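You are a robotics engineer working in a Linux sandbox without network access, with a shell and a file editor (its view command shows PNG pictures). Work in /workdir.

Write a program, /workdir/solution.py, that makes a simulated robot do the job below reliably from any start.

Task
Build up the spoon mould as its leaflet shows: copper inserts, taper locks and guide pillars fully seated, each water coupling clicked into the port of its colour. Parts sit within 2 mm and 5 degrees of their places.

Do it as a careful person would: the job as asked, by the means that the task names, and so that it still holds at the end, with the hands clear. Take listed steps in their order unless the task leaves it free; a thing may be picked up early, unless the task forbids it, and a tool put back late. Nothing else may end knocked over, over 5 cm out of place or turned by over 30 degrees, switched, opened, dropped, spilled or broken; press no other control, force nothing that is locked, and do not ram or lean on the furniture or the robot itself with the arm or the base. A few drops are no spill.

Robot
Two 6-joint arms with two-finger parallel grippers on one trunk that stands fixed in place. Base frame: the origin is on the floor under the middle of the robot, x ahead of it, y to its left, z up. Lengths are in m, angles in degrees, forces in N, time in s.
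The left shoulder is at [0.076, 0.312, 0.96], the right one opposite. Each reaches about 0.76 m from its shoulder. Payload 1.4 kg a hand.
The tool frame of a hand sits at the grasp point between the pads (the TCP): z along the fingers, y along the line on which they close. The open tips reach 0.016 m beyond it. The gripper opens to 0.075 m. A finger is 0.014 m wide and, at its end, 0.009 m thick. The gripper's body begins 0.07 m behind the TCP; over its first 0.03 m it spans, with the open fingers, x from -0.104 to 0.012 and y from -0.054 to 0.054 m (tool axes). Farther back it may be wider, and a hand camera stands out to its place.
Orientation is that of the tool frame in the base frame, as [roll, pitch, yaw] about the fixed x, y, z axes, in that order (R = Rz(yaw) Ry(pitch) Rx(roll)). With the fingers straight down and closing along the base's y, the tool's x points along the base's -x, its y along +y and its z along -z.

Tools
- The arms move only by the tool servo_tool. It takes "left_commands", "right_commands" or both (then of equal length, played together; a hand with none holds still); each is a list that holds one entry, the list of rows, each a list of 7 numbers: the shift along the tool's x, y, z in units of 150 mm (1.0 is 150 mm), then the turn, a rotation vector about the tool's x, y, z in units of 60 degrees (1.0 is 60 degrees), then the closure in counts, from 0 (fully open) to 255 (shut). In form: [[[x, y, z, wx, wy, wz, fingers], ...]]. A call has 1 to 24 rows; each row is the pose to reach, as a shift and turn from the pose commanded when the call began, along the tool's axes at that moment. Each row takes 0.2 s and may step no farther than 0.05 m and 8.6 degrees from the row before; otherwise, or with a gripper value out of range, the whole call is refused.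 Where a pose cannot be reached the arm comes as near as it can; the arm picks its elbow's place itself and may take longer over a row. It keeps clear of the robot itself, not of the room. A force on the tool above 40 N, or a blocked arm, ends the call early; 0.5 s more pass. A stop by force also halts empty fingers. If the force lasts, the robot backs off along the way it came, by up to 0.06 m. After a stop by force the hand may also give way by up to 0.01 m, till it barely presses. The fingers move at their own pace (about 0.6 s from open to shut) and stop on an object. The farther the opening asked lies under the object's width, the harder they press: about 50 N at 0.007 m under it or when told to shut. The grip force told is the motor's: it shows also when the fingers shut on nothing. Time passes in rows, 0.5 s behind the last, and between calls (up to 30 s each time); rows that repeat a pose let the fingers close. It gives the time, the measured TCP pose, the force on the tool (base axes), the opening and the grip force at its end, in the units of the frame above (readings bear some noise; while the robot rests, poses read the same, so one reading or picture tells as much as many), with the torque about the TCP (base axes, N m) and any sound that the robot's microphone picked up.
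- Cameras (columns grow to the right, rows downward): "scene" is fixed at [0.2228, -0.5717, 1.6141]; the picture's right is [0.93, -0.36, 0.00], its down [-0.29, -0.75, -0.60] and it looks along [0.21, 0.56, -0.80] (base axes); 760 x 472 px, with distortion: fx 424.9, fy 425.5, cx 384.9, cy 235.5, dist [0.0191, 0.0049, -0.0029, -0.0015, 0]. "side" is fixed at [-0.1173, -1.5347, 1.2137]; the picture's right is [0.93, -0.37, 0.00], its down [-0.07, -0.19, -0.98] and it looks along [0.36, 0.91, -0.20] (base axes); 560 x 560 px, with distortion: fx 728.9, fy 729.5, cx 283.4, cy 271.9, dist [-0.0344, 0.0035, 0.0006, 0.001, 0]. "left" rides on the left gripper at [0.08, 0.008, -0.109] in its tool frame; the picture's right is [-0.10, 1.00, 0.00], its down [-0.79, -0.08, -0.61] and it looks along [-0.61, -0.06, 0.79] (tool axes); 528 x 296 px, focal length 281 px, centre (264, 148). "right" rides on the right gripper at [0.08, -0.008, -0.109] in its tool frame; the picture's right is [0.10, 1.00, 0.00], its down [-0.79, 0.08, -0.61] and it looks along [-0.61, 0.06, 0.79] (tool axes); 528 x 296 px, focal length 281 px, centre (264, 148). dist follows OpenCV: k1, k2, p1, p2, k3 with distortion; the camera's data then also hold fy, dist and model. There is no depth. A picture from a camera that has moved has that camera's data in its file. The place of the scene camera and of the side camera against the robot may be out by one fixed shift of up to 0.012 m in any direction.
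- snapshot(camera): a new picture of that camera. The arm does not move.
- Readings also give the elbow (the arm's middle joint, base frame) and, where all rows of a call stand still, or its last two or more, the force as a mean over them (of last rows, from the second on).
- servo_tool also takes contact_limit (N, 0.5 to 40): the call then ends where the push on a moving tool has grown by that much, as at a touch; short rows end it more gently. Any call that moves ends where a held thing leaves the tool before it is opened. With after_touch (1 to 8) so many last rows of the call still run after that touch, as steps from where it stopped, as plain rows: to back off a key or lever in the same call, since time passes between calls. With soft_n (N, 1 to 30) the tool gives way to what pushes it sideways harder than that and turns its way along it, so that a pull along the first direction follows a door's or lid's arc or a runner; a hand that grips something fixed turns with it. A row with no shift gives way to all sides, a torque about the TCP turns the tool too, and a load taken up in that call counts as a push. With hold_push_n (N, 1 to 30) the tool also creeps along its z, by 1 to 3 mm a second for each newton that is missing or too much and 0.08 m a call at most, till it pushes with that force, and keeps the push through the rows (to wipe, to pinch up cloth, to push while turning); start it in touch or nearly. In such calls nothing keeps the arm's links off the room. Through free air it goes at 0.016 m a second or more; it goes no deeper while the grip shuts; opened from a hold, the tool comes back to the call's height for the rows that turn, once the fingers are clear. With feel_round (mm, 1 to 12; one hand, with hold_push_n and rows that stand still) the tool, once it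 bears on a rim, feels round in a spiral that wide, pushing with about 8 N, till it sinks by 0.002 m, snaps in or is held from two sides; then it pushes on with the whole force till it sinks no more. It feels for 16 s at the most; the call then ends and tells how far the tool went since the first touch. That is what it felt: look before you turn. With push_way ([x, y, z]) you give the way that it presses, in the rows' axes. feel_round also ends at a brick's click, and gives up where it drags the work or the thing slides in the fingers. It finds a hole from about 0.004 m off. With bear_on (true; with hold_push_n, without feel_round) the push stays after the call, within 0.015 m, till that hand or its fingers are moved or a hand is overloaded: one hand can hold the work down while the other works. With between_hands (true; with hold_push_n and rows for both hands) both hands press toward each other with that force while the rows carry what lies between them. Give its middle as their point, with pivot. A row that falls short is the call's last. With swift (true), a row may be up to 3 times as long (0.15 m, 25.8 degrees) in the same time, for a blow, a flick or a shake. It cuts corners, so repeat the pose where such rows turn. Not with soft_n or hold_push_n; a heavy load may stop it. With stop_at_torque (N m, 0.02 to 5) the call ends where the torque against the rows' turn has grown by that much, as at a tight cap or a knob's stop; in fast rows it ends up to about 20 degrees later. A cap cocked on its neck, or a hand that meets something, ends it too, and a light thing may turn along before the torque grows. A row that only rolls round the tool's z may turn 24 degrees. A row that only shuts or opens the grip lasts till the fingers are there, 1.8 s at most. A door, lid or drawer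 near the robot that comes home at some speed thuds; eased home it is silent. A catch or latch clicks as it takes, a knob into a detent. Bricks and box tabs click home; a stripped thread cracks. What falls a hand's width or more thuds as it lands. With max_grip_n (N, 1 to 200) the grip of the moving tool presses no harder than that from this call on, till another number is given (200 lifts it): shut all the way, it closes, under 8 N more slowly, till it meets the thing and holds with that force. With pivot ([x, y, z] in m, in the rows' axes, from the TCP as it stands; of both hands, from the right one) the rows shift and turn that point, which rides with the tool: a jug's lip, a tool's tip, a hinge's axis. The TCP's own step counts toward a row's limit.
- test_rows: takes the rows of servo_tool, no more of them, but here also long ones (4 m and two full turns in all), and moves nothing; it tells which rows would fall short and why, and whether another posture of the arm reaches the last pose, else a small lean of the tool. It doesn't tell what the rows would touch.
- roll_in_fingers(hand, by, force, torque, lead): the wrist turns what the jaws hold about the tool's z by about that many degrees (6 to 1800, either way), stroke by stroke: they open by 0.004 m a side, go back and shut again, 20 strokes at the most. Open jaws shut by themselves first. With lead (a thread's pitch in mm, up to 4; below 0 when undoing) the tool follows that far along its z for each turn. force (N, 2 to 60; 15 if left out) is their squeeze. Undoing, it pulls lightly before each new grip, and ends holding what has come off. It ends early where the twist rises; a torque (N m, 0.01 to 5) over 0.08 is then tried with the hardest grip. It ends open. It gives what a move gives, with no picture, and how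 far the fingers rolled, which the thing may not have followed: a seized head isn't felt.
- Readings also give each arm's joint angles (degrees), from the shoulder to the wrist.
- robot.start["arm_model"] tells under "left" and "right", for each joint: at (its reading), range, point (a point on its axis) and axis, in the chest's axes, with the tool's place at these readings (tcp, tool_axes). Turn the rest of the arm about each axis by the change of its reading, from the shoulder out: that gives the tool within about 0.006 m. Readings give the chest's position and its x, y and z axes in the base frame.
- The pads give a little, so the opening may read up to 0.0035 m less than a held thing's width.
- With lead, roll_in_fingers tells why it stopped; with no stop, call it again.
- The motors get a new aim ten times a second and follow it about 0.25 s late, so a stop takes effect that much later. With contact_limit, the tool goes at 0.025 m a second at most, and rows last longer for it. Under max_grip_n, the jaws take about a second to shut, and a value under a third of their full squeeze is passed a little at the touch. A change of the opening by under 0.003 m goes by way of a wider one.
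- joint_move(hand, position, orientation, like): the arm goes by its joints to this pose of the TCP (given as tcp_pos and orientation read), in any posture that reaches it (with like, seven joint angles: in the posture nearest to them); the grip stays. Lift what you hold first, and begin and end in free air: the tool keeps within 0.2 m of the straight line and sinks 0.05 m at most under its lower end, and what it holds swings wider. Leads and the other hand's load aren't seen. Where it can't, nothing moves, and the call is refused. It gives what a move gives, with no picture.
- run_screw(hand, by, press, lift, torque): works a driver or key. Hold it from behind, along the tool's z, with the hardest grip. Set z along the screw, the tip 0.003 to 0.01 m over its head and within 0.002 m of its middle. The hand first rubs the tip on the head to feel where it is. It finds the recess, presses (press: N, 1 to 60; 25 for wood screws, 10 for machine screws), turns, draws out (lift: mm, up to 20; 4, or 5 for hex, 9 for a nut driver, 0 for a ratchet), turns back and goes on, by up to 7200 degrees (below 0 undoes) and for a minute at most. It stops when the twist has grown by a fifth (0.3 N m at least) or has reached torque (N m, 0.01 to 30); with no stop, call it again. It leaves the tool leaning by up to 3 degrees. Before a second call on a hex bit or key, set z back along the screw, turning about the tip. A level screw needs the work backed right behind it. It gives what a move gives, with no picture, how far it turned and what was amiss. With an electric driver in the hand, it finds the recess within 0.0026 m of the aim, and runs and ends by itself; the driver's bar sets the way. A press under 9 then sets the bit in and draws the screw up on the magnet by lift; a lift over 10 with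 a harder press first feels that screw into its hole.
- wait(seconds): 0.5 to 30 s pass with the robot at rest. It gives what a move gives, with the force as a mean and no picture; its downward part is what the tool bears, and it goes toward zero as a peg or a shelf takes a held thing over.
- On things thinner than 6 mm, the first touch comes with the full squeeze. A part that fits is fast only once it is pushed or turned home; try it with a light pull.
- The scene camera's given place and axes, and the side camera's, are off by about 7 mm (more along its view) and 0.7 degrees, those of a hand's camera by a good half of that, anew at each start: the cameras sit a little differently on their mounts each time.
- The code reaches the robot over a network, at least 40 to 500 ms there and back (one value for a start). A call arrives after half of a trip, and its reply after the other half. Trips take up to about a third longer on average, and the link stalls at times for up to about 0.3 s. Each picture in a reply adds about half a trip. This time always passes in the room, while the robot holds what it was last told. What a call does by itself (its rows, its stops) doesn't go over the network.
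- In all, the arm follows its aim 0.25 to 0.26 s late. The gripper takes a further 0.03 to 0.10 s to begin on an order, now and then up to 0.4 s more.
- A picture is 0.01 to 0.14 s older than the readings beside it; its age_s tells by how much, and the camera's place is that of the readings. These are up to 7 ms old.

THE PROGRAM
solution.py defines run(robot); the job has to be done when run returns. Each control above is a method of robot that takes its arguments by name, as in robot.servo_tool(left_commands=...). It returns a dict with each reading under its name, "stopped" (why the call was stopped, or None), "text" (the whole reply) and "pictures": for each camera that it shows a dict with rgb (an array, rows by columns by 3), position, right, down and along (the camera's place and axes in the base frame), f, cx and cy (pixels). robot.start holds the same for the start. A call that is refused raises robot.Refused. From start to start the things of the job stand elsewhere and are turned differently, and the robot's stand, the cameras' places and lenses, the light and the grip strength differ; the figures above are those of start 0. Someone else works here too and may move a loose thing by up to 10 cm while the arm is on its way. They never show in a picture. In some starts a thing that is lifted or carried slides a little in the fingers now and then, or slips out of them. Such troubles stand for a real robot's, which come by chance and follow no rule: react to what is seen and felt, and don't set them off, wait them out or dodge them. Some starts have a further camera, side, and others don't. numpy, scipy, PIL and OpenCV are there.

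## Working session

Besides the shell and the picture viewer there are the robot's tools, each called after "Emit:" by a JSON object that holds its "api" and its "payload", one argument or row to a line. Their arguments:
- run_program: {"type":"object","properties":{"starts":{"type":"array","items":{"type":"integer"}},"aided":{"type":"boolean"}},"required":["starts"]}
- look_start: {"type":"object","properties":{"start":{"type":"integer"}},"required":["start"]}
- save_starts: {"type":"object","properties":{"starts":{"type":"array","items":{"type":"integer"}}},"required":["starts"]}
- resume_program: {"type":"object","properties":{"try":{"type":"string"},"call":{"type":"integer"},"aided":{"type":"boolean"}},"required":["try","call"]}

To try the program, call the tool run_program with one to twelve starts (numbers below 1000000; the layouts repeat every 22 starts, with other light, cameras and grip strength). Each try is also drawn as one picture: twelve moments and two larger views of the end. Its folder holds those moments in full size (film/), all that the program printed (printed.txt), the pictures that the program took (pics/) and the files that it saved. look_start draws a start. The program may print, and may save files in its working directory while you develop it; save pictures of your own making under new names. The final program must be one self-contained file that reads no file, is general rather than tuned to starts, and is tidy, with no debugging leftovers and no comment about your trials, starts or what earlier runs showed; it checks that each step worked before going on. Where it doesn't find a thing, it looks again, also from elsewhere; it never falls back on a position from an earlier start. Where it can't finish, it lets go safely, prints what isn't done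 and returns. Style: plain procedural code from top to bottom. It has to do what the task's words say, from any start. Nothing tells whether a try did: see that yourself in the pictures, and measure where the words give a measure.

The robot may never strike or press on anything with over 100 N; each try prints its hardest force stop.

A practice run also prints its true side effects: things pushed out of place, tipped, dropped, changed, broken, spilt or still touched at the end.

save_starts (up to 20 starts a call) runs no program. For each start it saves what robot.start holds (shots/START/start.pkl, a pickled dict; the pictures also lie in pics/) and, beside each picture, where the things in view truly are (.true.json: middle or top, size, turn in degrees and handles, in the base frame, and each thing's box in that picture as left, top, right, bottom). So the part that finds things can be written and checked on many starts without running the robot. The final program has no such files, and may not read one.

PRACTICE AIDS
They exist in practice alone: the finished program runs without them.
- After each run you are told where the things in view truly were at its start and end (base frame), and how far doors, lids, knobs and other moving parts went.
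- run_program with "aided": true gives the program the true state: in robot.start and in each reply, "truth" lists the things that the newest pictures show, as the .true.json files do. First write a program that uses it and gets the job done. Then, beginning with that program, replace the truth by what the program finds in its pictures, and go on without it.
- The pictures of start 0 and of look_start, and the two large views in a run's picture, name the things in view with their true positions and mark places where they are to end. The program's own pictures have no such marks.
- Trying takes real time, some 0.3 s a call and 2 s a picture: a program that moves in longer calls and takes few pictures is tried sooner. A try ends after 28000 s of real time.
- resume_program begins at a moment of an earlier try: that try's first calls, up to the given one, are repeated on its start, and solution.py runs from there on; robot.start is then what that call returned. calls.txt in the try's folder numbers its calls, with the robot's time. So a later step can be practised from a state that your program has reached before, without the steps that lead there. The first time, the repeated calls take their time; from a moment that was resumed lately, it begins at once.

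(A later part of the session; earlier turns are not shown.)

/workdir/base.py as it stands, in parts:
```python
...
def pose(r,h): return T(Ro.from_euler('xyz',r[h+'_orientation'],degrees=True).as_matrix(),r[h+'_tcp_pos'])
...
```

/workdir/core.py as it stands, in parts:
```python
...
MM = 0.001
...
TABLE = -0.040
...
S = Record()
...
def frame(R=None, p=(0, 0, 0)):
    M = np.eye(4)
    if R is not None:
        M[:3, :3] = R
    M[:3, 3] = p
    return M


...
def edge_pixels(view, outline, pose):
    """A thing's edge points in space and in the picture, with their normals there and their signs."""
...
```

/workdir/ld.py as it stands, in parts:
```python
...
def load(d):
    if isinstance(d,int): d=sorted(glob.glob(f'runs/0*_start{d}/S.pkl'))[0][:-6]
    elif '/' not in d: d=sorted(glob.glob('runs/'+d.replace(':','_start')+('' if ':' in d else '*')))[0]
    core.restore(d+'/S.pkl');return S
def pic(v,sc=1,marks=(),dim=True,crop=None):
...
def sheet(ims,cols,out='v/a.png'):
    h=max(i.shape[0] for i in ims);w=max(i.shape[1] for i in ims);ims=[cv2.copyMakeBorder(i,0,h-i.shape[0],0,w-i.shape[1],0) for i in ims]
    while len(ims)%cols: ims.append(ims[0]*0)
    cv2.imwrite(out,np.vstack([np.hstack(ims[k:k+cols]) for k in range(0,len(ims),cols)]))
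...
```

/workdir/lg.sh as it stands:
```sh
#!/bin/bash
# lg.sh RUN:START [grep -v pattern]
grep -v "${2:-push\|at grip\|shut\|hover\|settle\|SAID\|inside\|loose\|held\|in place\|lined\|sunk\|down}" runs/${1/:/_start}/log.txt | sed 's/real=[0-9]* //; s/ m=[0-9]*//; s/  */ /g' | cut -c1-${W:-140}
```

Emit:
{"api": "run_program", "payload": {
  "starts": [158,170,172,169,154,155]
}}

```text
start 158: the program ran to its end; ended at 910 s after 439 calls; force stops 0; side effects: none; picture: runs/030_start158/film.png
truly, at the start (base frame, m): cavity insert middle [0.403, 0.105, 0.752], turned -15.0 degrees; cavity insert middle [0.501, 0.299, 0.752], turned -92.0 degrees; cavity insert middle [0.428, -0.025, 0.752], turned -14.0 degrees; cavity insert middle [0.528, -0.265, 0.752], turned 102.0 degrees; guide pillar middle [0.398, -0.224, 0.778], turned 177.0 degrees; guide pillar middle [0.473, 0.111, 0.778], turned 67.0 degrees; guide pillar middle [0.602, -0.111, 0.778], turned -74.0 degrees; thick guide pillar middle [0.394, -0.103, 0.778], turned 51.0 degrees; taper lock middle [0.4, 0.177, 0.757], turned -97.0 degrees; taper lock middle [0.58, 0.331, 0.757], turned -127.0 degrees; blue water coupling middle [0.416, 0.241, 0.763], turned 103.0 degrees; red water coupling middle [0.679, 0.157, 0.763], turned -163.0 degrees; blue hose plug middle [0.396, -0.388, 0.747], turned 180.0 degrees; yellow hose plug middle [0.436, -0.388, 0.747], turned 180.0 degrees; blue hose plug middle [0.476, -0.388, 0.747], turned 180.0 degrees; yellow hose plug middle [0.516, -0.388, 0.747], turned 180.0 degrees
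truly, at the end (base frame, m): cavity insert middle [0.544, 0.097, 0.779], turned 90.0 degrees; cavity insert middle [0.606, 0.003, 0.779], turned -90.0 degrees; cavity insert middle [0.606, 0.097, 0.779], turned 90.0 degrees; cavity insert middle [0.544, 0.003, 0.779], turned -90.0 degrees; guide pillar middle [0.641, 0.152, 0.792], turned -122.0 degrees; guide pillar middle [0.509, 0.152, 0.792], turned -24.0 degrees; guide pillar middle [0.641, -0.052, 0.792], turned -43.0 degrees; thick guide pillar middle [0.509, -0.052, 0.792], turned -13.0 degrees; taper lock middle [0.647, 0.05, 0.786], turned -111.0 degrees; taper lock middle [0.503, 0.05, 0.786], turned 159.0 degrees; blue water coupling middle [0.551, 0.198, 0.783], turned -58.0 degrees; red water coupling middle [0.599, 0.198, 0.783], turned 122.0 degrees; blue hose plug middle [0.396, -0.388, 0.747], turned 180.0 degrees; yellow hose plug middle [0.436, -0.388, 0.747], turned 180.0 degrees; blue hose plug middle [0.476, -0.388, 0.747], turned 180.0 degrees; yellow hose plug middle [0.516, -0.388, 0.747], turned 180.0 degrees
Trying again: the left arm was stopped: stopped in row 3 (left hand): the held thing left the tool; the commanded pose is now the measured one
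The mould is built up.
END [t=910 real=1153 cpu=198 m=483 v=79]

start 170: the program ran to its end; ended at 897 s after 437 calls; force stops 0; side effects: none; picture: runs/030_start170/film.png
truly, at the start (base frame, m): cavity insert middle [0.383, 0.242, 0.752], turned -90.0 degrees; cavity insert middle [0.332, 0.368, 0.752], turned 77.0 degrees; cavity insert middle [0.369, -0.115, 0.752], turned 81.0 degrees; cavity insert middle [0.375, -0.21, 0.752], turned 87.0 degrees; guide pillar middle [0.485, -0.23, 0.778], turned 169.0 degrees; guide pillar middle [0.663, -0.236, 0.778], turned 148.0 degrees; guide pillar middle [0.567, -0.189, 0.778], turned -91.0 degrees; thick guide pillar middle [0.575, -0.057, 0.778], turned 38.0 degrees; taper lock middle [0.431, 0.341, 0.757], turned -6.0 degrees; taper lock middle [0.347, 0.02, 0.757], turned 165.0 degrees; blue water coupling middle [0.506, 0.279, 0.763], turned 134.0 degrees; red water coupling middle [0.629, 0.186, 0.763], turned -84.0 degrees; blue hose plug middle [0.346, -0.338, 0.747], turned 180.0 degrees; yellow hose plug middle [0.386, -0.338, 0.747], turned 180.0 degrees; blue hose plug middle [0.426, -0.338, 0.747], turned 180.0 degrees; yellow hose plug middle [0.466, -0.338, 0.747], turned 180.0 degrees
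truly, at the end (base frame, m): cavity insert middle [0.556, 0.053, 0.779], turned -90.0 degrees; cavity insert middle [0.556, 0.147, 0.779], turned 89.0 degrees; cavity insert middle [0.494, 0.147, 0.779], turned 90.0 degrees; cavity insert middle [0.494, 0.053, 0.779], turned -90.0 degrees; guide pillar middle [0.591, 0.202, 0.792], turned 140.0 degrees; guide pillar middle [0.459, 0.202, 0.792], turned 177.0 degrees; guide pillar middle [0.591, -0.002, 0.792], turned -2.0 degrees; thick guide pillar middle [0.459, -0.002, 0.792], turned 38.0 degrees; taper lock middle [0.597, 0.1, 0.786], turned -96.0 degrees; taper lock middle [0.453, 0.1, 0.786], turned -120.0 degrees; blue water coupling middle [0.501, 0.248, 0.783], turned 133.0 degrees; red water coupling middle [0.549, 0.248, 0.784], turned -174.0 degrees; blue hose plug middle [0.346, -0.338, 0.747], turned 180.0 degrees; yellow hose plug middle [0.386, -0.338, 0.747], turned 180.0 degrees; blue hose plug middle [0.426, -0.338, 0.747], turned 180.0 degrees; yellow hose plug middle [0.466, -0.338, 0.747], turned 180.0 degrees
The mould is built up.
END [t=896 real=1135 cpu=207 m=480 v=83]

start 172: the program ran to its end; ended at 1514 s after 605 calls; force stops 0; side effects: none; picture: runs/030_start172/film.png
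truly, at the start (base frame, m): cavity insert middle [0.484, 0.281, 0.752], turned -8.0 degrees; cavity insert middle [0.42, -0.006, 0.752], turned -53.0 degrees; cavity insert middle [0.409, -0.155, 0.752], turned -154.0 degrees; cavity insert middle [0.42, -0.085, 0.752], turned 6.0 degrees; guide pillar middle [0.526, -0.296, 0.778], turned -5.0 degrees; guide pillar middle [0.622, -0.138, 0.778], turned 171.0 degrees; guide pillar middle [0.691, 0.007, 0.778], turned -87.0 degrees; thick guide pillar middle [0.489, -0.216, 0.778], turned -76.0 degrees; taper lock middle [0.79, 0.302, 0.757], turned -151.0 degrees; taper lock middle [0.497, 0.344, 0.757], turned 39.0 degrees; blue water coupling middle [0.408, 0.285, 0.763], turned -110.0 degrees; red water coupling middle [0.476, 0.181, 0.763], turned 33.0 degrees; blue hose plug middle [0.396, -0.388, 0.747], turned 180.0 degrees; yellow hose plug middle [0.436, -0.388, 0.747], turned 180.0 degrees; blue hose plug middle [0.476, -0.388, 0.747], turned 180.0 degrees; yellow hose plug middle [0.516, -0.388, 0.747], turned 180.0 degrees
truly, at the end (base frame, m): cavity insert middle [0.544, 0.097, 0.779], turned 90.0 degrees; cavity insert middle [0.544, 0.003, 0.779], turned -90.0 degrees; cavity insert middle [0.606, 0.003, 0.779], turned -90.0 degrees; cavity insert middle [0.606, 0.097, 0.779], turned 90.0 degrees; guide pillar middle [0.641, -0.052, 0.792], turned -4.0 degrees; guide pillar middle [0.509, 0.152, 0.792], turned 171.0 degrees; guide pillar middle [0.641, 0.152, 0.792], turned -117.0 degrees; thick guide pillar middle [0.509, -0.052, 0.792], turned -16.0 degrees; taper lock middle [0.575, -0.016, 0.796], turned -178.0 degrees; taper lock middle [0.647, 0.05, 0.786], turned 0.0 degrees;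 blue water coupling middle [0.551, 0.198, 0.783], turned -79.0 degrees; red water coupling middle [0.599, 0.198, 0.783], turned 4.0 degrees; mould leaflet middle [0.815, 0.049, 0.873], turned -90.0 degrees; blue hose plug middle [0.396, -0.388, 0.747], turned 180.0 degrees; yellow hose plug middle [0.436, -0.388, 0.747], turned 180.0 degrees; blue hose plug middle [0.476, -0.388, 0.747], turned 180.0 degrees
Trying again: the left arm was stopped: stopped in row 9 (left hand): the held thing left the tool; the commanded pose is now the measured one
Trying again: the left arm was stopped: stopped in row 22 (left hand): the held thing left the tool; the commanded pose is now the measured one
dev limit
END [t=1513 real=1843 cpu=506 m=485 v=129]

start 169: the program ran to its end; ended at 872 s after 412 calls; force stops 0; side effects: none; picture: runs/030_start169/film.png
truly, at the start (base frame, m): cavity insert middle [0.379, 0.028, 0.752], turned -152.0 degrees; cavity insert middle [0.489, 0.118, 0.752], turned -23.0 degrees; cavity insert middle [0.282, -0.105, 0.752], turned -31.0 degrees; cavity insert middle [0.322, -0.032, 0.752], turned 134.0 degrees; guide pillar middle [0.491, -0.282, 0.778], turned 53.0 degrees; guide pillar middle [0.424, -0.352, 0.778], turned 77.0 degrees; guide pillar middle [0.452, -0.002, 0.778], turned -70.0 degrees; thick guide pillar middle [0.403, -0.484, 0.778], turned -2.0 degrees; taper lock middle [0.57, 0.031, 0.757], turned 78.0 degrees; taper lock middle [0.74, -0.073, 0.757], turned -119.0 degrees; blue water coupling middle [0.647, -0.078, 0.763], turned 101.0 degrees; red water coupling middle [0.535, 0.073, 0.763], turned 57.0 degrees; blue hose plug middle [0.062, -0.399, 0.747], turned 135.0 degrees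; yellow hose plug middle [0.034, -0.371, 0.747], turned 135.0 degrees; yellow hose plug middle [0.091, -0.427, 0.747], turned 135.0 degrees; mould leaflet middle [0.622, -0.336, 0.873], turned -135.0 degrees
truly, at the end (base frame, m): cavity insert middle [0.43, -0.214, 0.779], turned -135.0 degrees; cavity insert middle [0.386, -0.171, 0.779], turned -135.0 degrees; cavity insert middle [0.453, -0.104, 0.779], turned 45.0 degrees; cavity insert middle [0.497, -0.148, 0.779], turned 45.0 degrees; guide pillar middle [0.561, -0.134, 0.792], turned 128.0 degrees; guide pillar middle [0.416, -0.278, 0.792], turned 93.0 degrees; guide pillar middle [0.468, -0.04, 0.792], turned -70.0 degrees; thick guide pillar middle [0.323, -0.184, 0.792], turned 132.0 degrees; taper lock middle [0.493, -0.21, 0.786], turned 107.0 degrees; taper lock middle [0.74, -0.073, 0.757], turned -119.0 degrees; blue water coupling middle [0.529, -0.038, 0.783], turned 72.0 degrees; red water coupling middle [0.564, -0.071, 0.783], turned 54.0 degrees; yellow hose plug middle [0.091, -0.427, 0.747], turned 135.0 degrees; blue hose plug middle [0.062, -0.399, 0.747], turned 135.0 degrees; yellow hose plug middle [0.034, -0.371, 0.747], turned 135.0 degrees; mould leaflet middle [0.622, -0.336, 0.873], turned -135.0 degrees
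Not done: lock
END [t=872 real=1145 cpu=250 m=481 v=79]

start 154: the program ran to its end; ended at 834 s after 408 calls; force stops 0; side effects: none; picture: runs/030_start154/film.png
truly, at the start (base frame, m): cavity insert middle [0.721, 0.311, 0.752], turned 8.0 degrees; cavity insert middle [0.422, 0.098, 0.752], turned 101.0 degrees; cavity insert middle [0.421, -0.011, 0.752], turned 151.0 degrees; cavity insert middle [0.51, -0.257, 0.752], turned 62.0 degrees; guide pillar middle [0.379, -0.101, 0.778], turned -5.0 degrees; guide pillar middle [0.416, -0.16, 0.778], turned -19.0 degrees; guide pillar middle [0.45, -0.098, 0.778], turned -113.0 degrees; thick guide pillar middle [0.633, -0.253, 0.778], turned 47.0 degrees; taper lock middle [0.506, 0.264, 0.757], turned 145.0 degrees; taper lock middle [0.424, 0.268, 0.757], turned 79.0 degrees; blue water coupling middle [0.476, 0.203, 0.763], turned -105.0 degrees; red water coupling middle [0.657, 0.236, 0.763], turned -169.0 degrees; blue hose plug middle [0.396, -0.388, 0.747], turned 180.0 degrees; yellow hose plug middle [0.436, -0.388, 0.747], turned 180.0 degrees; blue hose plug middle [0.476, -0.388, 0.747], turned 180.0 degrees; yellow hose plug middle [0.516, -0.388, 0.747], turned 180.0 degrees
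truly, at the end (base frame, m): cavity insert middle [0.544, 0.003, 0.779], turned -90.0 degrees; cavity insert middle [0.606, 0.097, 0.779], turned 90.0 degrees; cavity insert middle [0.606, 0.003, 0.779], turned -90.0 degrees; cavity insert middle [0.544, 0.097, 0.779], turned 90.0 degrees; guide pillar middle [0.641, 0.152, 0.792], turned -33.0 degrees; guide pillar middle [0.641, -0.052, 0.792], turned -19.0 degrees; guide pillar middle [0.509, 0.152, 0.792], turned 38.0 degrees; thick guide pillar middle [0.509, -0.052, 0.792], turned 76.0 degrees; taper lock middle [0.503, 0.05, 0.786], turned 115.0 degrees; taper lock middle [0.647, 0.05, 0.786], turned 140.0 degrees; blue water coupling middle [0.551, 0.198, 0.783], turned 135.0 degrees; red water coupling middle [0.599, 0.198, 0.783], turned 87.0 degrees; blue hose plug middle [0.396, -0.388, 0.747], turned 180.0 degrees; yellow hose plug middle [0.436, -0.388, 0.747], turned 180.0 degrees; blue hose plug middle [0.476, -0.388, 0.747], turned 180.0 degrees; yellow hose plug middle [0.516, -0.388, 0.747], turned 180.0 degrees
Trying again: the fingers did not get to the part
The mould is built up.
END [t=834 real=1091 cpu=189 m=486 v=72]

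start 155: the program ran to its end; ended at 784 s after 415 calls; force stops 0; side effects: none; picture: runs/030_start155/film.png
truly, at the start (base frame, m): cavity insert middle [0.331, 0.075, 0.752], turned -86.0 degrees; cavity insert middle [0.391, 0.099, 0.752], turned -87.0 degrees; cavity insert middle [0.345, -0.042, 0.752], turned -44.0 degrees; cavity insert middle [0.376, -0.304, 0.752], turned -140.0 degrees; guide pillar middle [0.64, -0.122, 0.778], turned -7.0 degrees; guide pillar middle [0.628, -0.063, 0.778], turned 83.0 degrees; guide pillar middle [0.653, -0.207, 0.778], turned -100.0 degrees; thick guide pillar middle [0.482, -0.336, 0.778], turned -18.0 degrees; taper lock middle [0.661, 0.275, 0.757], turned -157.0 degrees; taper lock middle [0.357, 0.167, 0.757], turned -21.0 degrees; blue water coupling middle [0.438, 0.233, 0.763], turned -129.0 degrees; red water coupling middle [0.383, 0.25, 0.763], turned -161.0 degrees; blue hose plug middle [0.346, -0.438, 0.747], turned 180.0 degrees; yellow hose plug middle [0.386, -0.438, 0.747], turned 180.0 degrees; blue hose plug middle [0.426, -0.438, 0.747], turned 180.0 degrees; yellow hose plug middle [0.466, -0.438, 0.747], turned 180.0 degrees
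truly, at the end (base frame, m): cavity insert middle [0.556, 0.047, 0.779], turned 90.0 degrees; cavity insert middle [0.494, -0.047, 0.779], turned -90.0 degrees; cavity insert middle [0.494, 0.047, 0.779], turned 90.0 degrees; cavity insert middle [0.556, -0.047, 0.779], turned -90.0 degrees; guide pillar middle [0.591, -0.102, 0.792], turned -37.0 degrees; guide pillar middle [0.459, 0.102, 0.792], turned -172.0 degrees; guide pillar middle [0.591, 0.102, 0.792], turned -114.0 degrees; thick guide pillar middle [0.459, -0.102, 0.792], turned 27.0 degrees; taper lock middle [0.453, 0.0, 0.786], turned -171.0 degrees; taper lock middle [0.597, 0.0, 0.786], turned -66.0 degrees; blue water coupling middle [0.501, 0.148, 0.783], turned 82.0 degrees; red water coupling middle [0.549, 0.148, 0.783], turned -56.0 degrees; blue hose plug middle [0.346, -0.438, 0.747], turned 180.0 degrees; yellow hose plug middle [0.386, -0.438, 0.747], turned 180.0 degrees; blue hose plug middle [0.426, -0.438, 0.747], turned 180.0 degrees; yellow hose plug middle [0.466, -0.438, 0.747], turned 180.0 degrees
The mould is built up.
END [t=784 real=1056 cpu=180 m=483 v=73]
```

```bash
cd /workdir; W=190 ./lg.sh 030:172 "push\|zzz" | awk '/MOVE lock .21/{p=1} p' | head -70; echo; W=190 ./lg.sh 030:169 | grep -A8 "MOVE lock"
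```

```text
MOVE lock [215.8 251.9] -> [-72. -0.] left 13.6 (0, (0, 60.0, 31), [0, 0], 12.6, 1.0) [t=562 cpu=176 v=50]
 loose 0.72 0.92 61 0.88 [ 6.2 -0.4 -2.3] [False]
MOVE lock [222. 251.4] -> [-72. 0.] left 18.6 (0, (4, 60.0, 31), [0, 0], 17.6, 1.0) [t=571 cpu=194 v=51]
 loose 0.96 0.96 53 0.83 [1.8 0.4 0.4] [False]
 lined [ 2.4 -0.3 4.9] [ 0.1 -0.2 -0.1 -0.5 0.2 -0.1] [-1. 1. -1. -1. -1. -1.]
 lined [ 1.4 0.1 -0.3] [ 0.1 0.4 -0.5 -0.2 0.3 -0.3] [-1. 1. -1. -1. -1. -1.]
 sunk [ 1.8 -0. 4.7] [ 0.1 -0.1 -0.6 0.3 0.2 -0.3]
 at grip [2.6 0. 1.9]
 shut 0.0171
 SAID 608.4 heard: thud | stopped in row 22 (left hand): the held thing left the tool; the commanded pose is now the measured one
Trying again: the left arm was stopped: stopped in row 22 (left hand): the held thing left the tool; the commanded pose is now the measured one
 stock lock fallen=False merit 0.41 views 2 colour 0.67 at [-12.6 -38. 28.4] lean 0 looked=False [0.41]
 stock lock fallen=True merit 0.53 views 2 colour 0.67 at [ -2.3 -52.8 17.6] lean 105 looked=False [0.53, 0.53]
 stock lock fallen=False merit 0.44 views 4 colour 0.67 at [ -1.6 -53.3 17.7] lean 0 looked=True [0.44]
 stock lock fallen=True merit 0.45 views 4 colour 0.67 at [ -3.3 -50.7 18.4] lean 87 looked=True [0.45, 0.4]
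 stock lock fallen=False merit 0.42 views 6 colour 0.77 at [ -1.5 -53.2 17.9] lean 0 looked=True [0.42]
 stock lock fallen=True merit 0.54 views 6 colour 0.72 at [ -2.7 -52.3 19. ] lean 95 looked=True [0.54, 0.5]
 stock lock fallen=True merit 0.43 views 5 colour 0.87 at [59.1 2.9 15.6] lean 83 looked=False [0.43, 0.4]
 stock lock fallen=True merit 0.60 views 8 colour 0.63 at [ -0.6 -58.8 15.1] lean 119 looked=True [0.6, 0.57]
 stock lock fallen=True merit 0.54 views 8 colour 0.77 at [ -0.8 -53. 17.9] lean 65 looked=True [0.54, 0.48]
 stock lock fallen=True merit 0.51 views 8 colour 0.63 at [ -2.3 -52.4 18.6] lean 96 looked=True [0.51, 0.48]
 stock lock fallen=True merit 0.44 views 8 colour 0.62 at [ -0.7 -54.2 17.3] lean 77 looked=True [0.44, 0.44]
 stock lock fallen=True merit 0.44 views 8 colour 0.62 at [ -0.7 -54.2 17.3] lean 77 looked=True [0.44, 0.44]
 stock lock fallen=True merit 0.44 views 8 colour 0.62 at [ -0.7 -54.2 17.3] lean 77 looked=True [0.44, 0.44]
MOVE red [-98. 131.2] -> [ 24. 147.8] left 2.5 (0, (0, 30.0, 29), [0, 0], 2.1, 0.4) [t=850 cpu=327 v=72]
 loose 0.83 0.83 101 0.48 [-0.1 0.4 0. ] [True]
 lined [ 1.1 -0.2 0.5] [ 0.1 0. -0.1 -0.1 0.2 -0.1] [-1. 1. 1. -1. -1. -1.]
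 sunk [-0.7 0.2 -0.2] [ 0.1 -0.1 0.2 -0.1 0.1 -0.2]
 at grip [-0.7 0.2 -0.2]
 shut 0.0183
 hover [ 4. -0.6 14.3] True [-0. -0.2 -0.2 0.1 2.4 0.6]
 held 0.86 78 [ 0.1 -0.1 -0. 1.2 -0.1 3.6] 0.87 78 [ 0. -1.3 -0. 1. -0.2 4.4]
 settle [2.3, 2.4, 2.4, 2.1, 1.5, 1.2, 0.6] down [-0.3 -0.3 -2.9] lean 0.7 depth 14
 SAID 890.1 heard: snap
 in place 0.78 80 rise -0.7 lean 0.0 [-0. -0.1] [True]
MOVE blue [-166.8 235. ] -> [-24. 147.8] left 1.7 (0, (0, 0.0, 23.5), [0, 0], 0.0, 1.7) [t=895 cpu=331 v=75]
 loose 0.68 0.65 66 0.52 [-0.4 -1.2 -0.3] [True]
 lined [-1.6 -1. -1. ] [ 0.2 -0.1 0.4 -0.2 0.1 -0.1] [-1. 1. 1. -1. -1. -1.]
 lined [ 1.5 -0.2 -1.2] [ 0.1 0.3 -0.2 -0.3 0.1 -0.1] [-1. 1. 1. -1. -1. -1.]
 lined [-0.7 0.3 -0.1] [ 0.1 -0.2 0.3 -0.2 0.2 -0.1] [-1. 1. 1. -1. -1. -1.]
 sunk [-0.7 0.4 1.7] [ 0. -0.5 0.3 -0. 0.2 -0.1]
 at grip [-2.1 -0.5 -1.1]
 shut 0.0184
 hover [ 7.8 -1.3 15.9] True [ 0. 0.1 0.1 -0.4 -1.1 0.1]
 held 0.89 41 [ 0. -0.1 -0. 0.1 0.3 -0.2] 0.74 42 [ 0.3 -2.1 0. -4.6 -0.4 4.6]
 settle [0.9, 1.7, 2.4, 1.9, 0.3] down [-0.9 -0.1 -2.7] lean 0.5 depth 14
 SAID 937.2 heard: snap
 in place 0.73 144 rise -0.3 lean 0.1 [ 0.2 -0.2] [True, True]
MOVE pillar [115.5 -43. ] -> [ 66. 102.] left 3.6 (0, (0, 50.0, 64), [0, 0], 2.8, 0.8) [t=950 cpu=335 v=79]
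 loose 0.52 0.49 44 0.96 [1.2 0.7 1.3] [False]
 stock pillar fallen=False merit 0.77 views 2 colour 0.80 at [115.8 -43.1 -2.5] lean 0 looked=False [0.77, 0.51]
 stock lock fallen=True merit 0.58 views 2 colour 0.67 at [ -2.4 -54.8 18.8] lean 101 looked=False [0.58, 0.46]
 stock lock fallen=True merit 0.49 views 1 colour 0.57 at [ 34.5 -184.7 -28.3] lean 101 looked=False [0.49, 0.27]
 stock lock fallen=True merit 0.52 views 4 colour 0.59 at [ -1.7 -57.9 16.4] lean 97 looked=True [0.52, 0.46]
 stock lock fallen=True merit 0.46 views 1 colour 0.57 at [ 57.1 138.8 -13. ] lean 93 looked=False [0.46, 0.36]
 stock lock fallen=True merit 0.50 views 5 colour 0.67 at [ -2.2 -56.2 17.8] lean 95 looked=True [0.5, 0.45]
 stock lock fallen=True merit 0.47 views 7 colour 0.62 at [ -1.7 -57.7 16.7] lean 95 looked=True [0.47, 0.44]
 stock lock fallen=True merit 0.49 views 8 colour 0.70 at [ -2.3 -55.8 18.4] lean 94 looked=True [0.49, 0.44]
 stock lock fallen=True merit 0.47 views 8 colour 0.67 at [ -1.7 -58. 16.5] lean 96 looked=True [0.47, 0.45]
 stock lock fallen=True merit 0.47 views 8 colour 0.64 at [ -1.7 -58. 16.5] lean 96 looked=True [0.47, 0.45]
 stock lock fallen=True merit 0.47 views 8 colour 0.64 at [ -1.7 -58. 16.5] lean 96 looked=True [0.47, 0.45]
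 stock lock fallen=True merit 0.47 views 8 colour 0.64 at [ -1.7 -58. 16.5] lean 96 looked=True [0.47, 0.45]
MOVE pillar [115.8 -43.2] -> [ 66. 102.] left 3.7 (0, (0, 50.0, 64), [0, 0], 3.0, 0.8) [t=1194 cpu=453 v=100]
 loose 0.85 0.82 43 1.0 [ 1.4 0.8 -0.3] [False]
 lined [-1.1 -0.6 2.1] [ 0.1 -0.4 0.2 0.2 -0. -0.5] [-1. 1. 1. -1. 1. -1.]
 lined [ 0.3 -0.7 -2.7] [ 0.1 0.6 -0.7 0.3 0. -0.2] [-1. 1. 1. -1. 1. -1.]
 lined [-2.2 1.4 -9.3] [-0. 0.3 1. -0.5 -0.1 -0.4] [-1. 1. 1. -1. 1. -1.]
 lined [-0. 0.7 -4. ] [-0.1 0.4 -0.1 -0. -0.3 -0.4] [-1. 1. 1. -1. 1. -1.]
 lined [-1.2 0. -0.9] [ 0.1 -0.1 0.3 0.1 0.1 -0.3] [-1. 1. 1. -1. 1. -1.]
 sunk [ 2.5 -0.8 12.9] [ 0. -0.9 -0.5 0.6 0.2 -0.3]

MOVE lock [-43.9 225. ] -> [72. 0.] left 2.1 (0, (0, 45.0, 18.5), [0, 0], 0.2, 1.9) [t=392 cpu=152 v=37]
MOVE lock [149.6 271.4] -> [-190. 70.] right 49.3 (1, (4, 62.5, 34), [0, -18], 41.0, 8.2) [t=436 cpu=168 v=41]
MOVE red [-98.4 229.6] -> [ 24. 147.8] right 2.7 (0, (0, 40.0, 29), [0, 0], 2.0, 0.7) [t=464 cpu=184 v=42]
MOVE blue [ 87.8 201.4] -> [-24. 147.8] left 5.3 (0, (0, 60.0, 41.5), [0, 0], 4.3, 1.0) [t=530 cpu=191 v=46]
MOVE pillar [121.6 -52.7] -> [ 66. 102.] right 0.1 (0, (0, 25.0, 45), [0, 0], 0.0, 0.1) [t=583 cpu=195 v=49]
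MOVE pillar [ 123.3 -149.1] -> [ 66. -102.] right 0.0 (0, (0, 20.0, 45), [0, 0], 0.0, 0.0) [t=638 cpu=200 v=54]
MOVE pillar [-103.4 118.2] -> [-66. 102.] right 0.3 (0, (0, 20.0, 45), [0, 0], 0.3, 0.0) [t=684 cpu=205 v=59]
MOVE pillar [-104.8 123.4] -> [-66. 102.] left 0.0 (0, (0, 20.0, 45), [0, 0], 0.0, 0.0) [t=694 cpu=208 v=60]
MOVE pillar [-104. 118.4] -> [-66. 102.] right 0.1 (0, (0, -20.0, 45), [0, 0], 0.1, 0.0) [t=707 cpu=210 v=61]
MOVE thick [ 201.3 -256.9] -> [ -66. -102.] right 0.2 (0, (0, -15.0, 45), [0, 0], 0.1, 0.1) [t=758 cpu=214 v=66]
```

```bash
cd /workdir && W=170 ./lg.sh 030:169 zzz | grep -A6 "MOVE lock .149"; W=170 ./lg.sh 030:169 zzz | tail -22 | cut -c1-120; echo; W=170 ./lg.sh 030:172 "stock.*False\|push" | grep -B8 -A14 -m1 "held thing"; echo;  W=170 ./lg.sh 030:158 "push" | grep -B8 -A14 -m1 "held thing"
```

```text
MOVE lock [149.6 271.4] -> [-190. 70.] right 49.3 (1, (4, 62.5, 34), [0, -18], 41.0, 8.2) [t=436 cpu=168 v=41]
 loose 0.16 0.91 35 0.65 [ 5.6 6.8 -0.3] [False]
MOVE red [-98.4 229.6] -> [ 24. 147.8] right 2.7 (0, (0, 40.0, 29), [0, 0], 2.0, 0.7) [t=464 cpu=184 v=42]
 loose 0.9 0.92 100 0.49 [1.4 1.9 1.2] [False]
 lined [-2.7 2.1 3.6] [ 0.3 -0.3 0. -0.3 -0.1 -0.2] [-1. 1. 1. -1. -1. -1.]
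 lined [-1.4 0.1 1.4] [ 0.1 -0.4 0.5 -0.3 0. 0. ] [-1. 1. 1. -1. -1. -1.]
 lined [-0.5 -0.8 -4.8] [ 0. 0.4 0.1 -0.2 0. 0.2] [-1. 1. 1. -1. -1. -1.]
 in place 0.9 385 rise -0.1 lean 0.4 [ 0.2 -0.1] [True, True, True, True]
 in place 0.89 223 rise -0.2 lean 0.5 [ 0.2 -0.2] [True, True, True, True]
 in place 0.99 207 rise 0.2 lean 0.1 [-0.2 0.1] [True, True, True, True]
 in place 0.88 306 rise -0.5 lean 0.1 [-0.1 0.2] [True, True, True, True]
 in place 0.95 282 rise -0.3 lean 0.1 [-0.1 0.1] [True, True, True, True]
 in place 0.82 213 rise -0.1 lean 0.0 [0. 0.1] [True, True, True, True]
 in place 0.9 149 rise 0.1 lean 0.1 [-0. -0.1] [True, True, True, True]
 in place 0.82 284 rise 0.3 lean 0.1 [0.1 0. ] [True, True, True, True]
 in place 0.88 151 rise 0.1 lean 0.0 [0. 0.] [True, True, True, True]
 in place 0.87 330 rise -0.2 lean 0.3 [0.1 0. ] [True, True, True, True]
 in place 0.91 297 rise -0.1 lean 0.2 [-0. -0.1] [True, True, True, True]
 in place 0.89 385 rise -0.1 lean 0.4 [ 0.2 -0.1] [True, True, True, True]
 in place 0.89 224 rise -0.2 lean 0.4 [ 0.1 -0.2] [True, True, True, True]
 in place 0.98 206 rise 0.2 lean 0.1 [-0.2 0.1] [True, True, True, True]
 in place 0.9 304 rise -0.4 lean 0.2 [-0.2 0.2] [True, True, True, True]
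 in place 0.92 279 rise -0.4 lean 0.1 [-0.1 0. ] [True, True, True, True]
 in place 0.83 215 rise 0.0 lean 0.1 [0. 0.1] [True, True, True, True]
 in place 0.9 160 rise 0.0 lean 0.1 [-0. -0.1] [True, True, True, True]
 in place 0.82 284 rise 0.3 lean 0.1 [0.1 0. ] [True, True, True, True]
 in place 0.87 152 rise 0.1 lean 0.0 [0. 0.] [True, True, True, True]
Not done: lock
END [t=872 cpu=250 v=79]

 in place 0.7 95 rise -0.2 lean 0.2 [-0.1 -0. ] [True]
MOVE lock [-77.7 293.3] -> [72. 0.] left 1.3 (0, (0, 40.0, 18.5), [0, 0], 0.0, 1.3) [t=378 cpu=130 v=34]
 loose 1.0 1.0 80 0.87 [-0.6 1.9 -0.5] [False]
 lined [ 2.4 -2.4 0.3] [ 0.4 0.2 -0.3 -0.2 0.1 -0.1] [-1. 1. 1. -1. -1. -1.]
 lined [-0.2 -1.1 0.8] [ 0.2 -0.1 -0.2 0.4 0.1 -0.1] [-1. 1. 1. -1. -1. -1.]
 sunk [-0.7 -0.9 0.5] [ 0.2 -0. -0.2 0.6 0.1 -0.1]
 at grip [-0.7 -0.9 0.5]
 shut 0.0258
 SAID 401.2 stopped in row 9 (left hand): the held thing left the tool; the commanded pose is now the measured one
Trying again: the left arm was stopped: stopped in row 9 (left hand): the held thing left the tool; the commanded pose is now the measured one
 stock lock fallen=True merit 0.50 views 5 colour 0.30 at [-92. 307.7 -26.3] lean 89 looked=True [0.5, 0.39]
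 stock lock fallen=True merit 0.66 views 6 colour 0.41 at [-92.1 307.8 -26.3] lean 89 looked=True [0.66, 0.58]
MOVE lock [-77. 299.4] -> [-190. -35.] left 8.9 (1, (0, -35.0, 18.5), [0, 0], 2.3, 5.6) [t=458 cpu=165 v=43]
 loose 0.81 0.77 53 0.82 [-1.1 1.2 -0.1] [False]
 lined [-0.7 -1. -2.8] [ 0.2 0.4 0.3 -0.7 0.1 -0.1] [-1. 1. 1. -1. 1. -1.]
 lined [-0.9 -1.6 0.6] [ 0.2 -0.3 0.5 -0.5 -0. -0.2] [-1. 1. 1. -1. 1. -1.]
 lined [1.5 0.9 0. ] [ 0. 0.1 -0.1 -0.3 0.1 -0.4] [-1. 1. 1. -1. 1. -1.]
 sunk [0.3 0.6 0.4] [ 0. -0.1 -0. 0.1 0.1 -0.3]
 at grip [0.3 0.6 0.4]
 shut 0.0254
 hover [ 3. -9.1 16.2] False [ 0. 0. 0. 0.3 0. -0.4]
 held 1.0 28 [-0. -0.1 -0. 1.2 0.3 -1.3] 0.95 41 [ 0.1 -19.9 0.1 -1.3 -0.4 3.7]
 down [-0.1 -2.7 1.8] 0.44445151265135563 8.537736462515939e-07

MOVE insert [29.6 47.7] -> [31. 47.] left 1.5 (0, 'held', [0, 0], 0.0, 0.5) [t=264 cpu=131 v=24]
 hover [ 6.9 -1.7 26.1] True [-0. -0.1 0. -1.6 -0.3 -0.5]
 held 0.61 108 [ 0. 0.2 0. 1. -0.2 -0.1] 1.0 75 [ 0.1 3.9 -0. 0.8 -0.2 1.1]
 held 0.92 145 [-0. 3.7 0. -0.2 0.6 0.7] 0.92 145 [ 0. 4. 0. -0.3 0.6 0.8]
MOVE insert [35.2 45.3] -> [31. 47.] left 1.9 (0, 'held', [0, 0], 0.0, 0.9) [t=280 cpu=135 v=26]
 hover [ 5.3 -1.6 21.1] True [-0.1 -0.1 -0. -0.6 -0. -0.4]
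 held 1.0 75 [-0.1 0.3 0. 0.9 -0.8 0.7] 0.99 75 [-0.1 0.8 0.1 0.9 -0.8 0.4]
 settle [1.6, 1.8, 4.1, 1.6, 1.0, 0.6] down [-0.1 0.2 -2. ] lean 0.5 depth 12
 SAID 299.2 stopped in row 3 (left hand): the held thing left the tool; the commanded pose is now the measured one
Trying again: the left arm was stopped: stopped in row 3 (left hand): the held thing left the tool; the commanded pose is now the measured one
 in place 0.83 98 rise -0.2 lean 0.9 [-0.1 -0.1] [True]
MOVE insert [-74.3 248.4] -> [ 31. -47.] left 1.8 (0, (90, 40.0, 24.3), [0, 0], 0.0, 1.8) [t=308 cpu=137 v=28]
 loose 0.89 0.89 124 0.99 [ 1. -0.3 -0.5] [True]
 lined [ 1. 1.3 -1.5] [-0.2 0.4 -0.1 -0.4 -0. -0.2] [ 1. 1. 1. -1. -1. -1.]
 lined [ 0.8 0.3 -0.2] [-0.1 0.1 -0.1 -0.1 -0.4 -0.4] [ 1. 1. 1. -1. -1. -1.]
 sunk [-1.4 -0.4 -0.5] [-0.1 -0.1 0.1 0.2 -0.5 -0.5]
 at grip [-1.4 -0.4 -0.5]
 shut 0.0615
 hover [ 0.7 -1.3 17.2] True [-0.1 -0.3 -0. -2.5 0.8 0.5]
 held 0.99 69 [-0.1 0.2 -0. 1.4 0. -0.3] 0.83 70 [-0.1 4. -0.1 1.1 0.1 2. ]
 settle [9.4, 3.9, 0.4] down [-1. 0.3 -3.6] lean 0.6 depth 5
 held 0.93 49 [ 0. 0.1 -0. -0.5 0. 0.7] 0.54 96 [ 0. -31.5 -0.2 10.7 0.7 0.6]
 inside [-0.3 -0.1 -5.2] True
```

```bash
cd /workdir && cat > t65.py <<'E'
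from ld import *
ims=[]
for d,ks in (('030:169',[41]),('030:172',[50,51])):
    load(d)
    for k in ks:
        v=S.views[k];part=[p for p in S.parts if p.kind=='lock'][0]
        T={'030:169':(148.5,272),'030:172':(215.5,252)}[d]
        U=edge_pixels(v,part.shape.outline,frame(p=(T[0]*MM,T[1]*MM,TABLE)))[1]
        print(v.q,v.pose[:3,3]*1000,v.sighted[2:5])
        ims+=[pic(v,1,[(v.edges,(0,255,0)),(U,(255,0,0))]),pic(v,3,[(v.marks,(0,255,255)),(U,(255,0,0))],crop=(U.mean(0),528,296))]
sheet(ims,2)
E
python t65.py
```

```text
[ 17.27  79.69  33.4    6.42  79.97 -24.2 ] [137.71 131.97  24.79] (3, 1.0, 6)
[ -3.59  77.26  36.75   1.48  73.74 -11.19] [ 79.81 302.29  14.53] (3, 0.0, 0)
[ -3.33  77.33  35.21   2.9   73.74 -10.5 ] [ 81.   298.3   20.42] (3, 0.0, 0)
```

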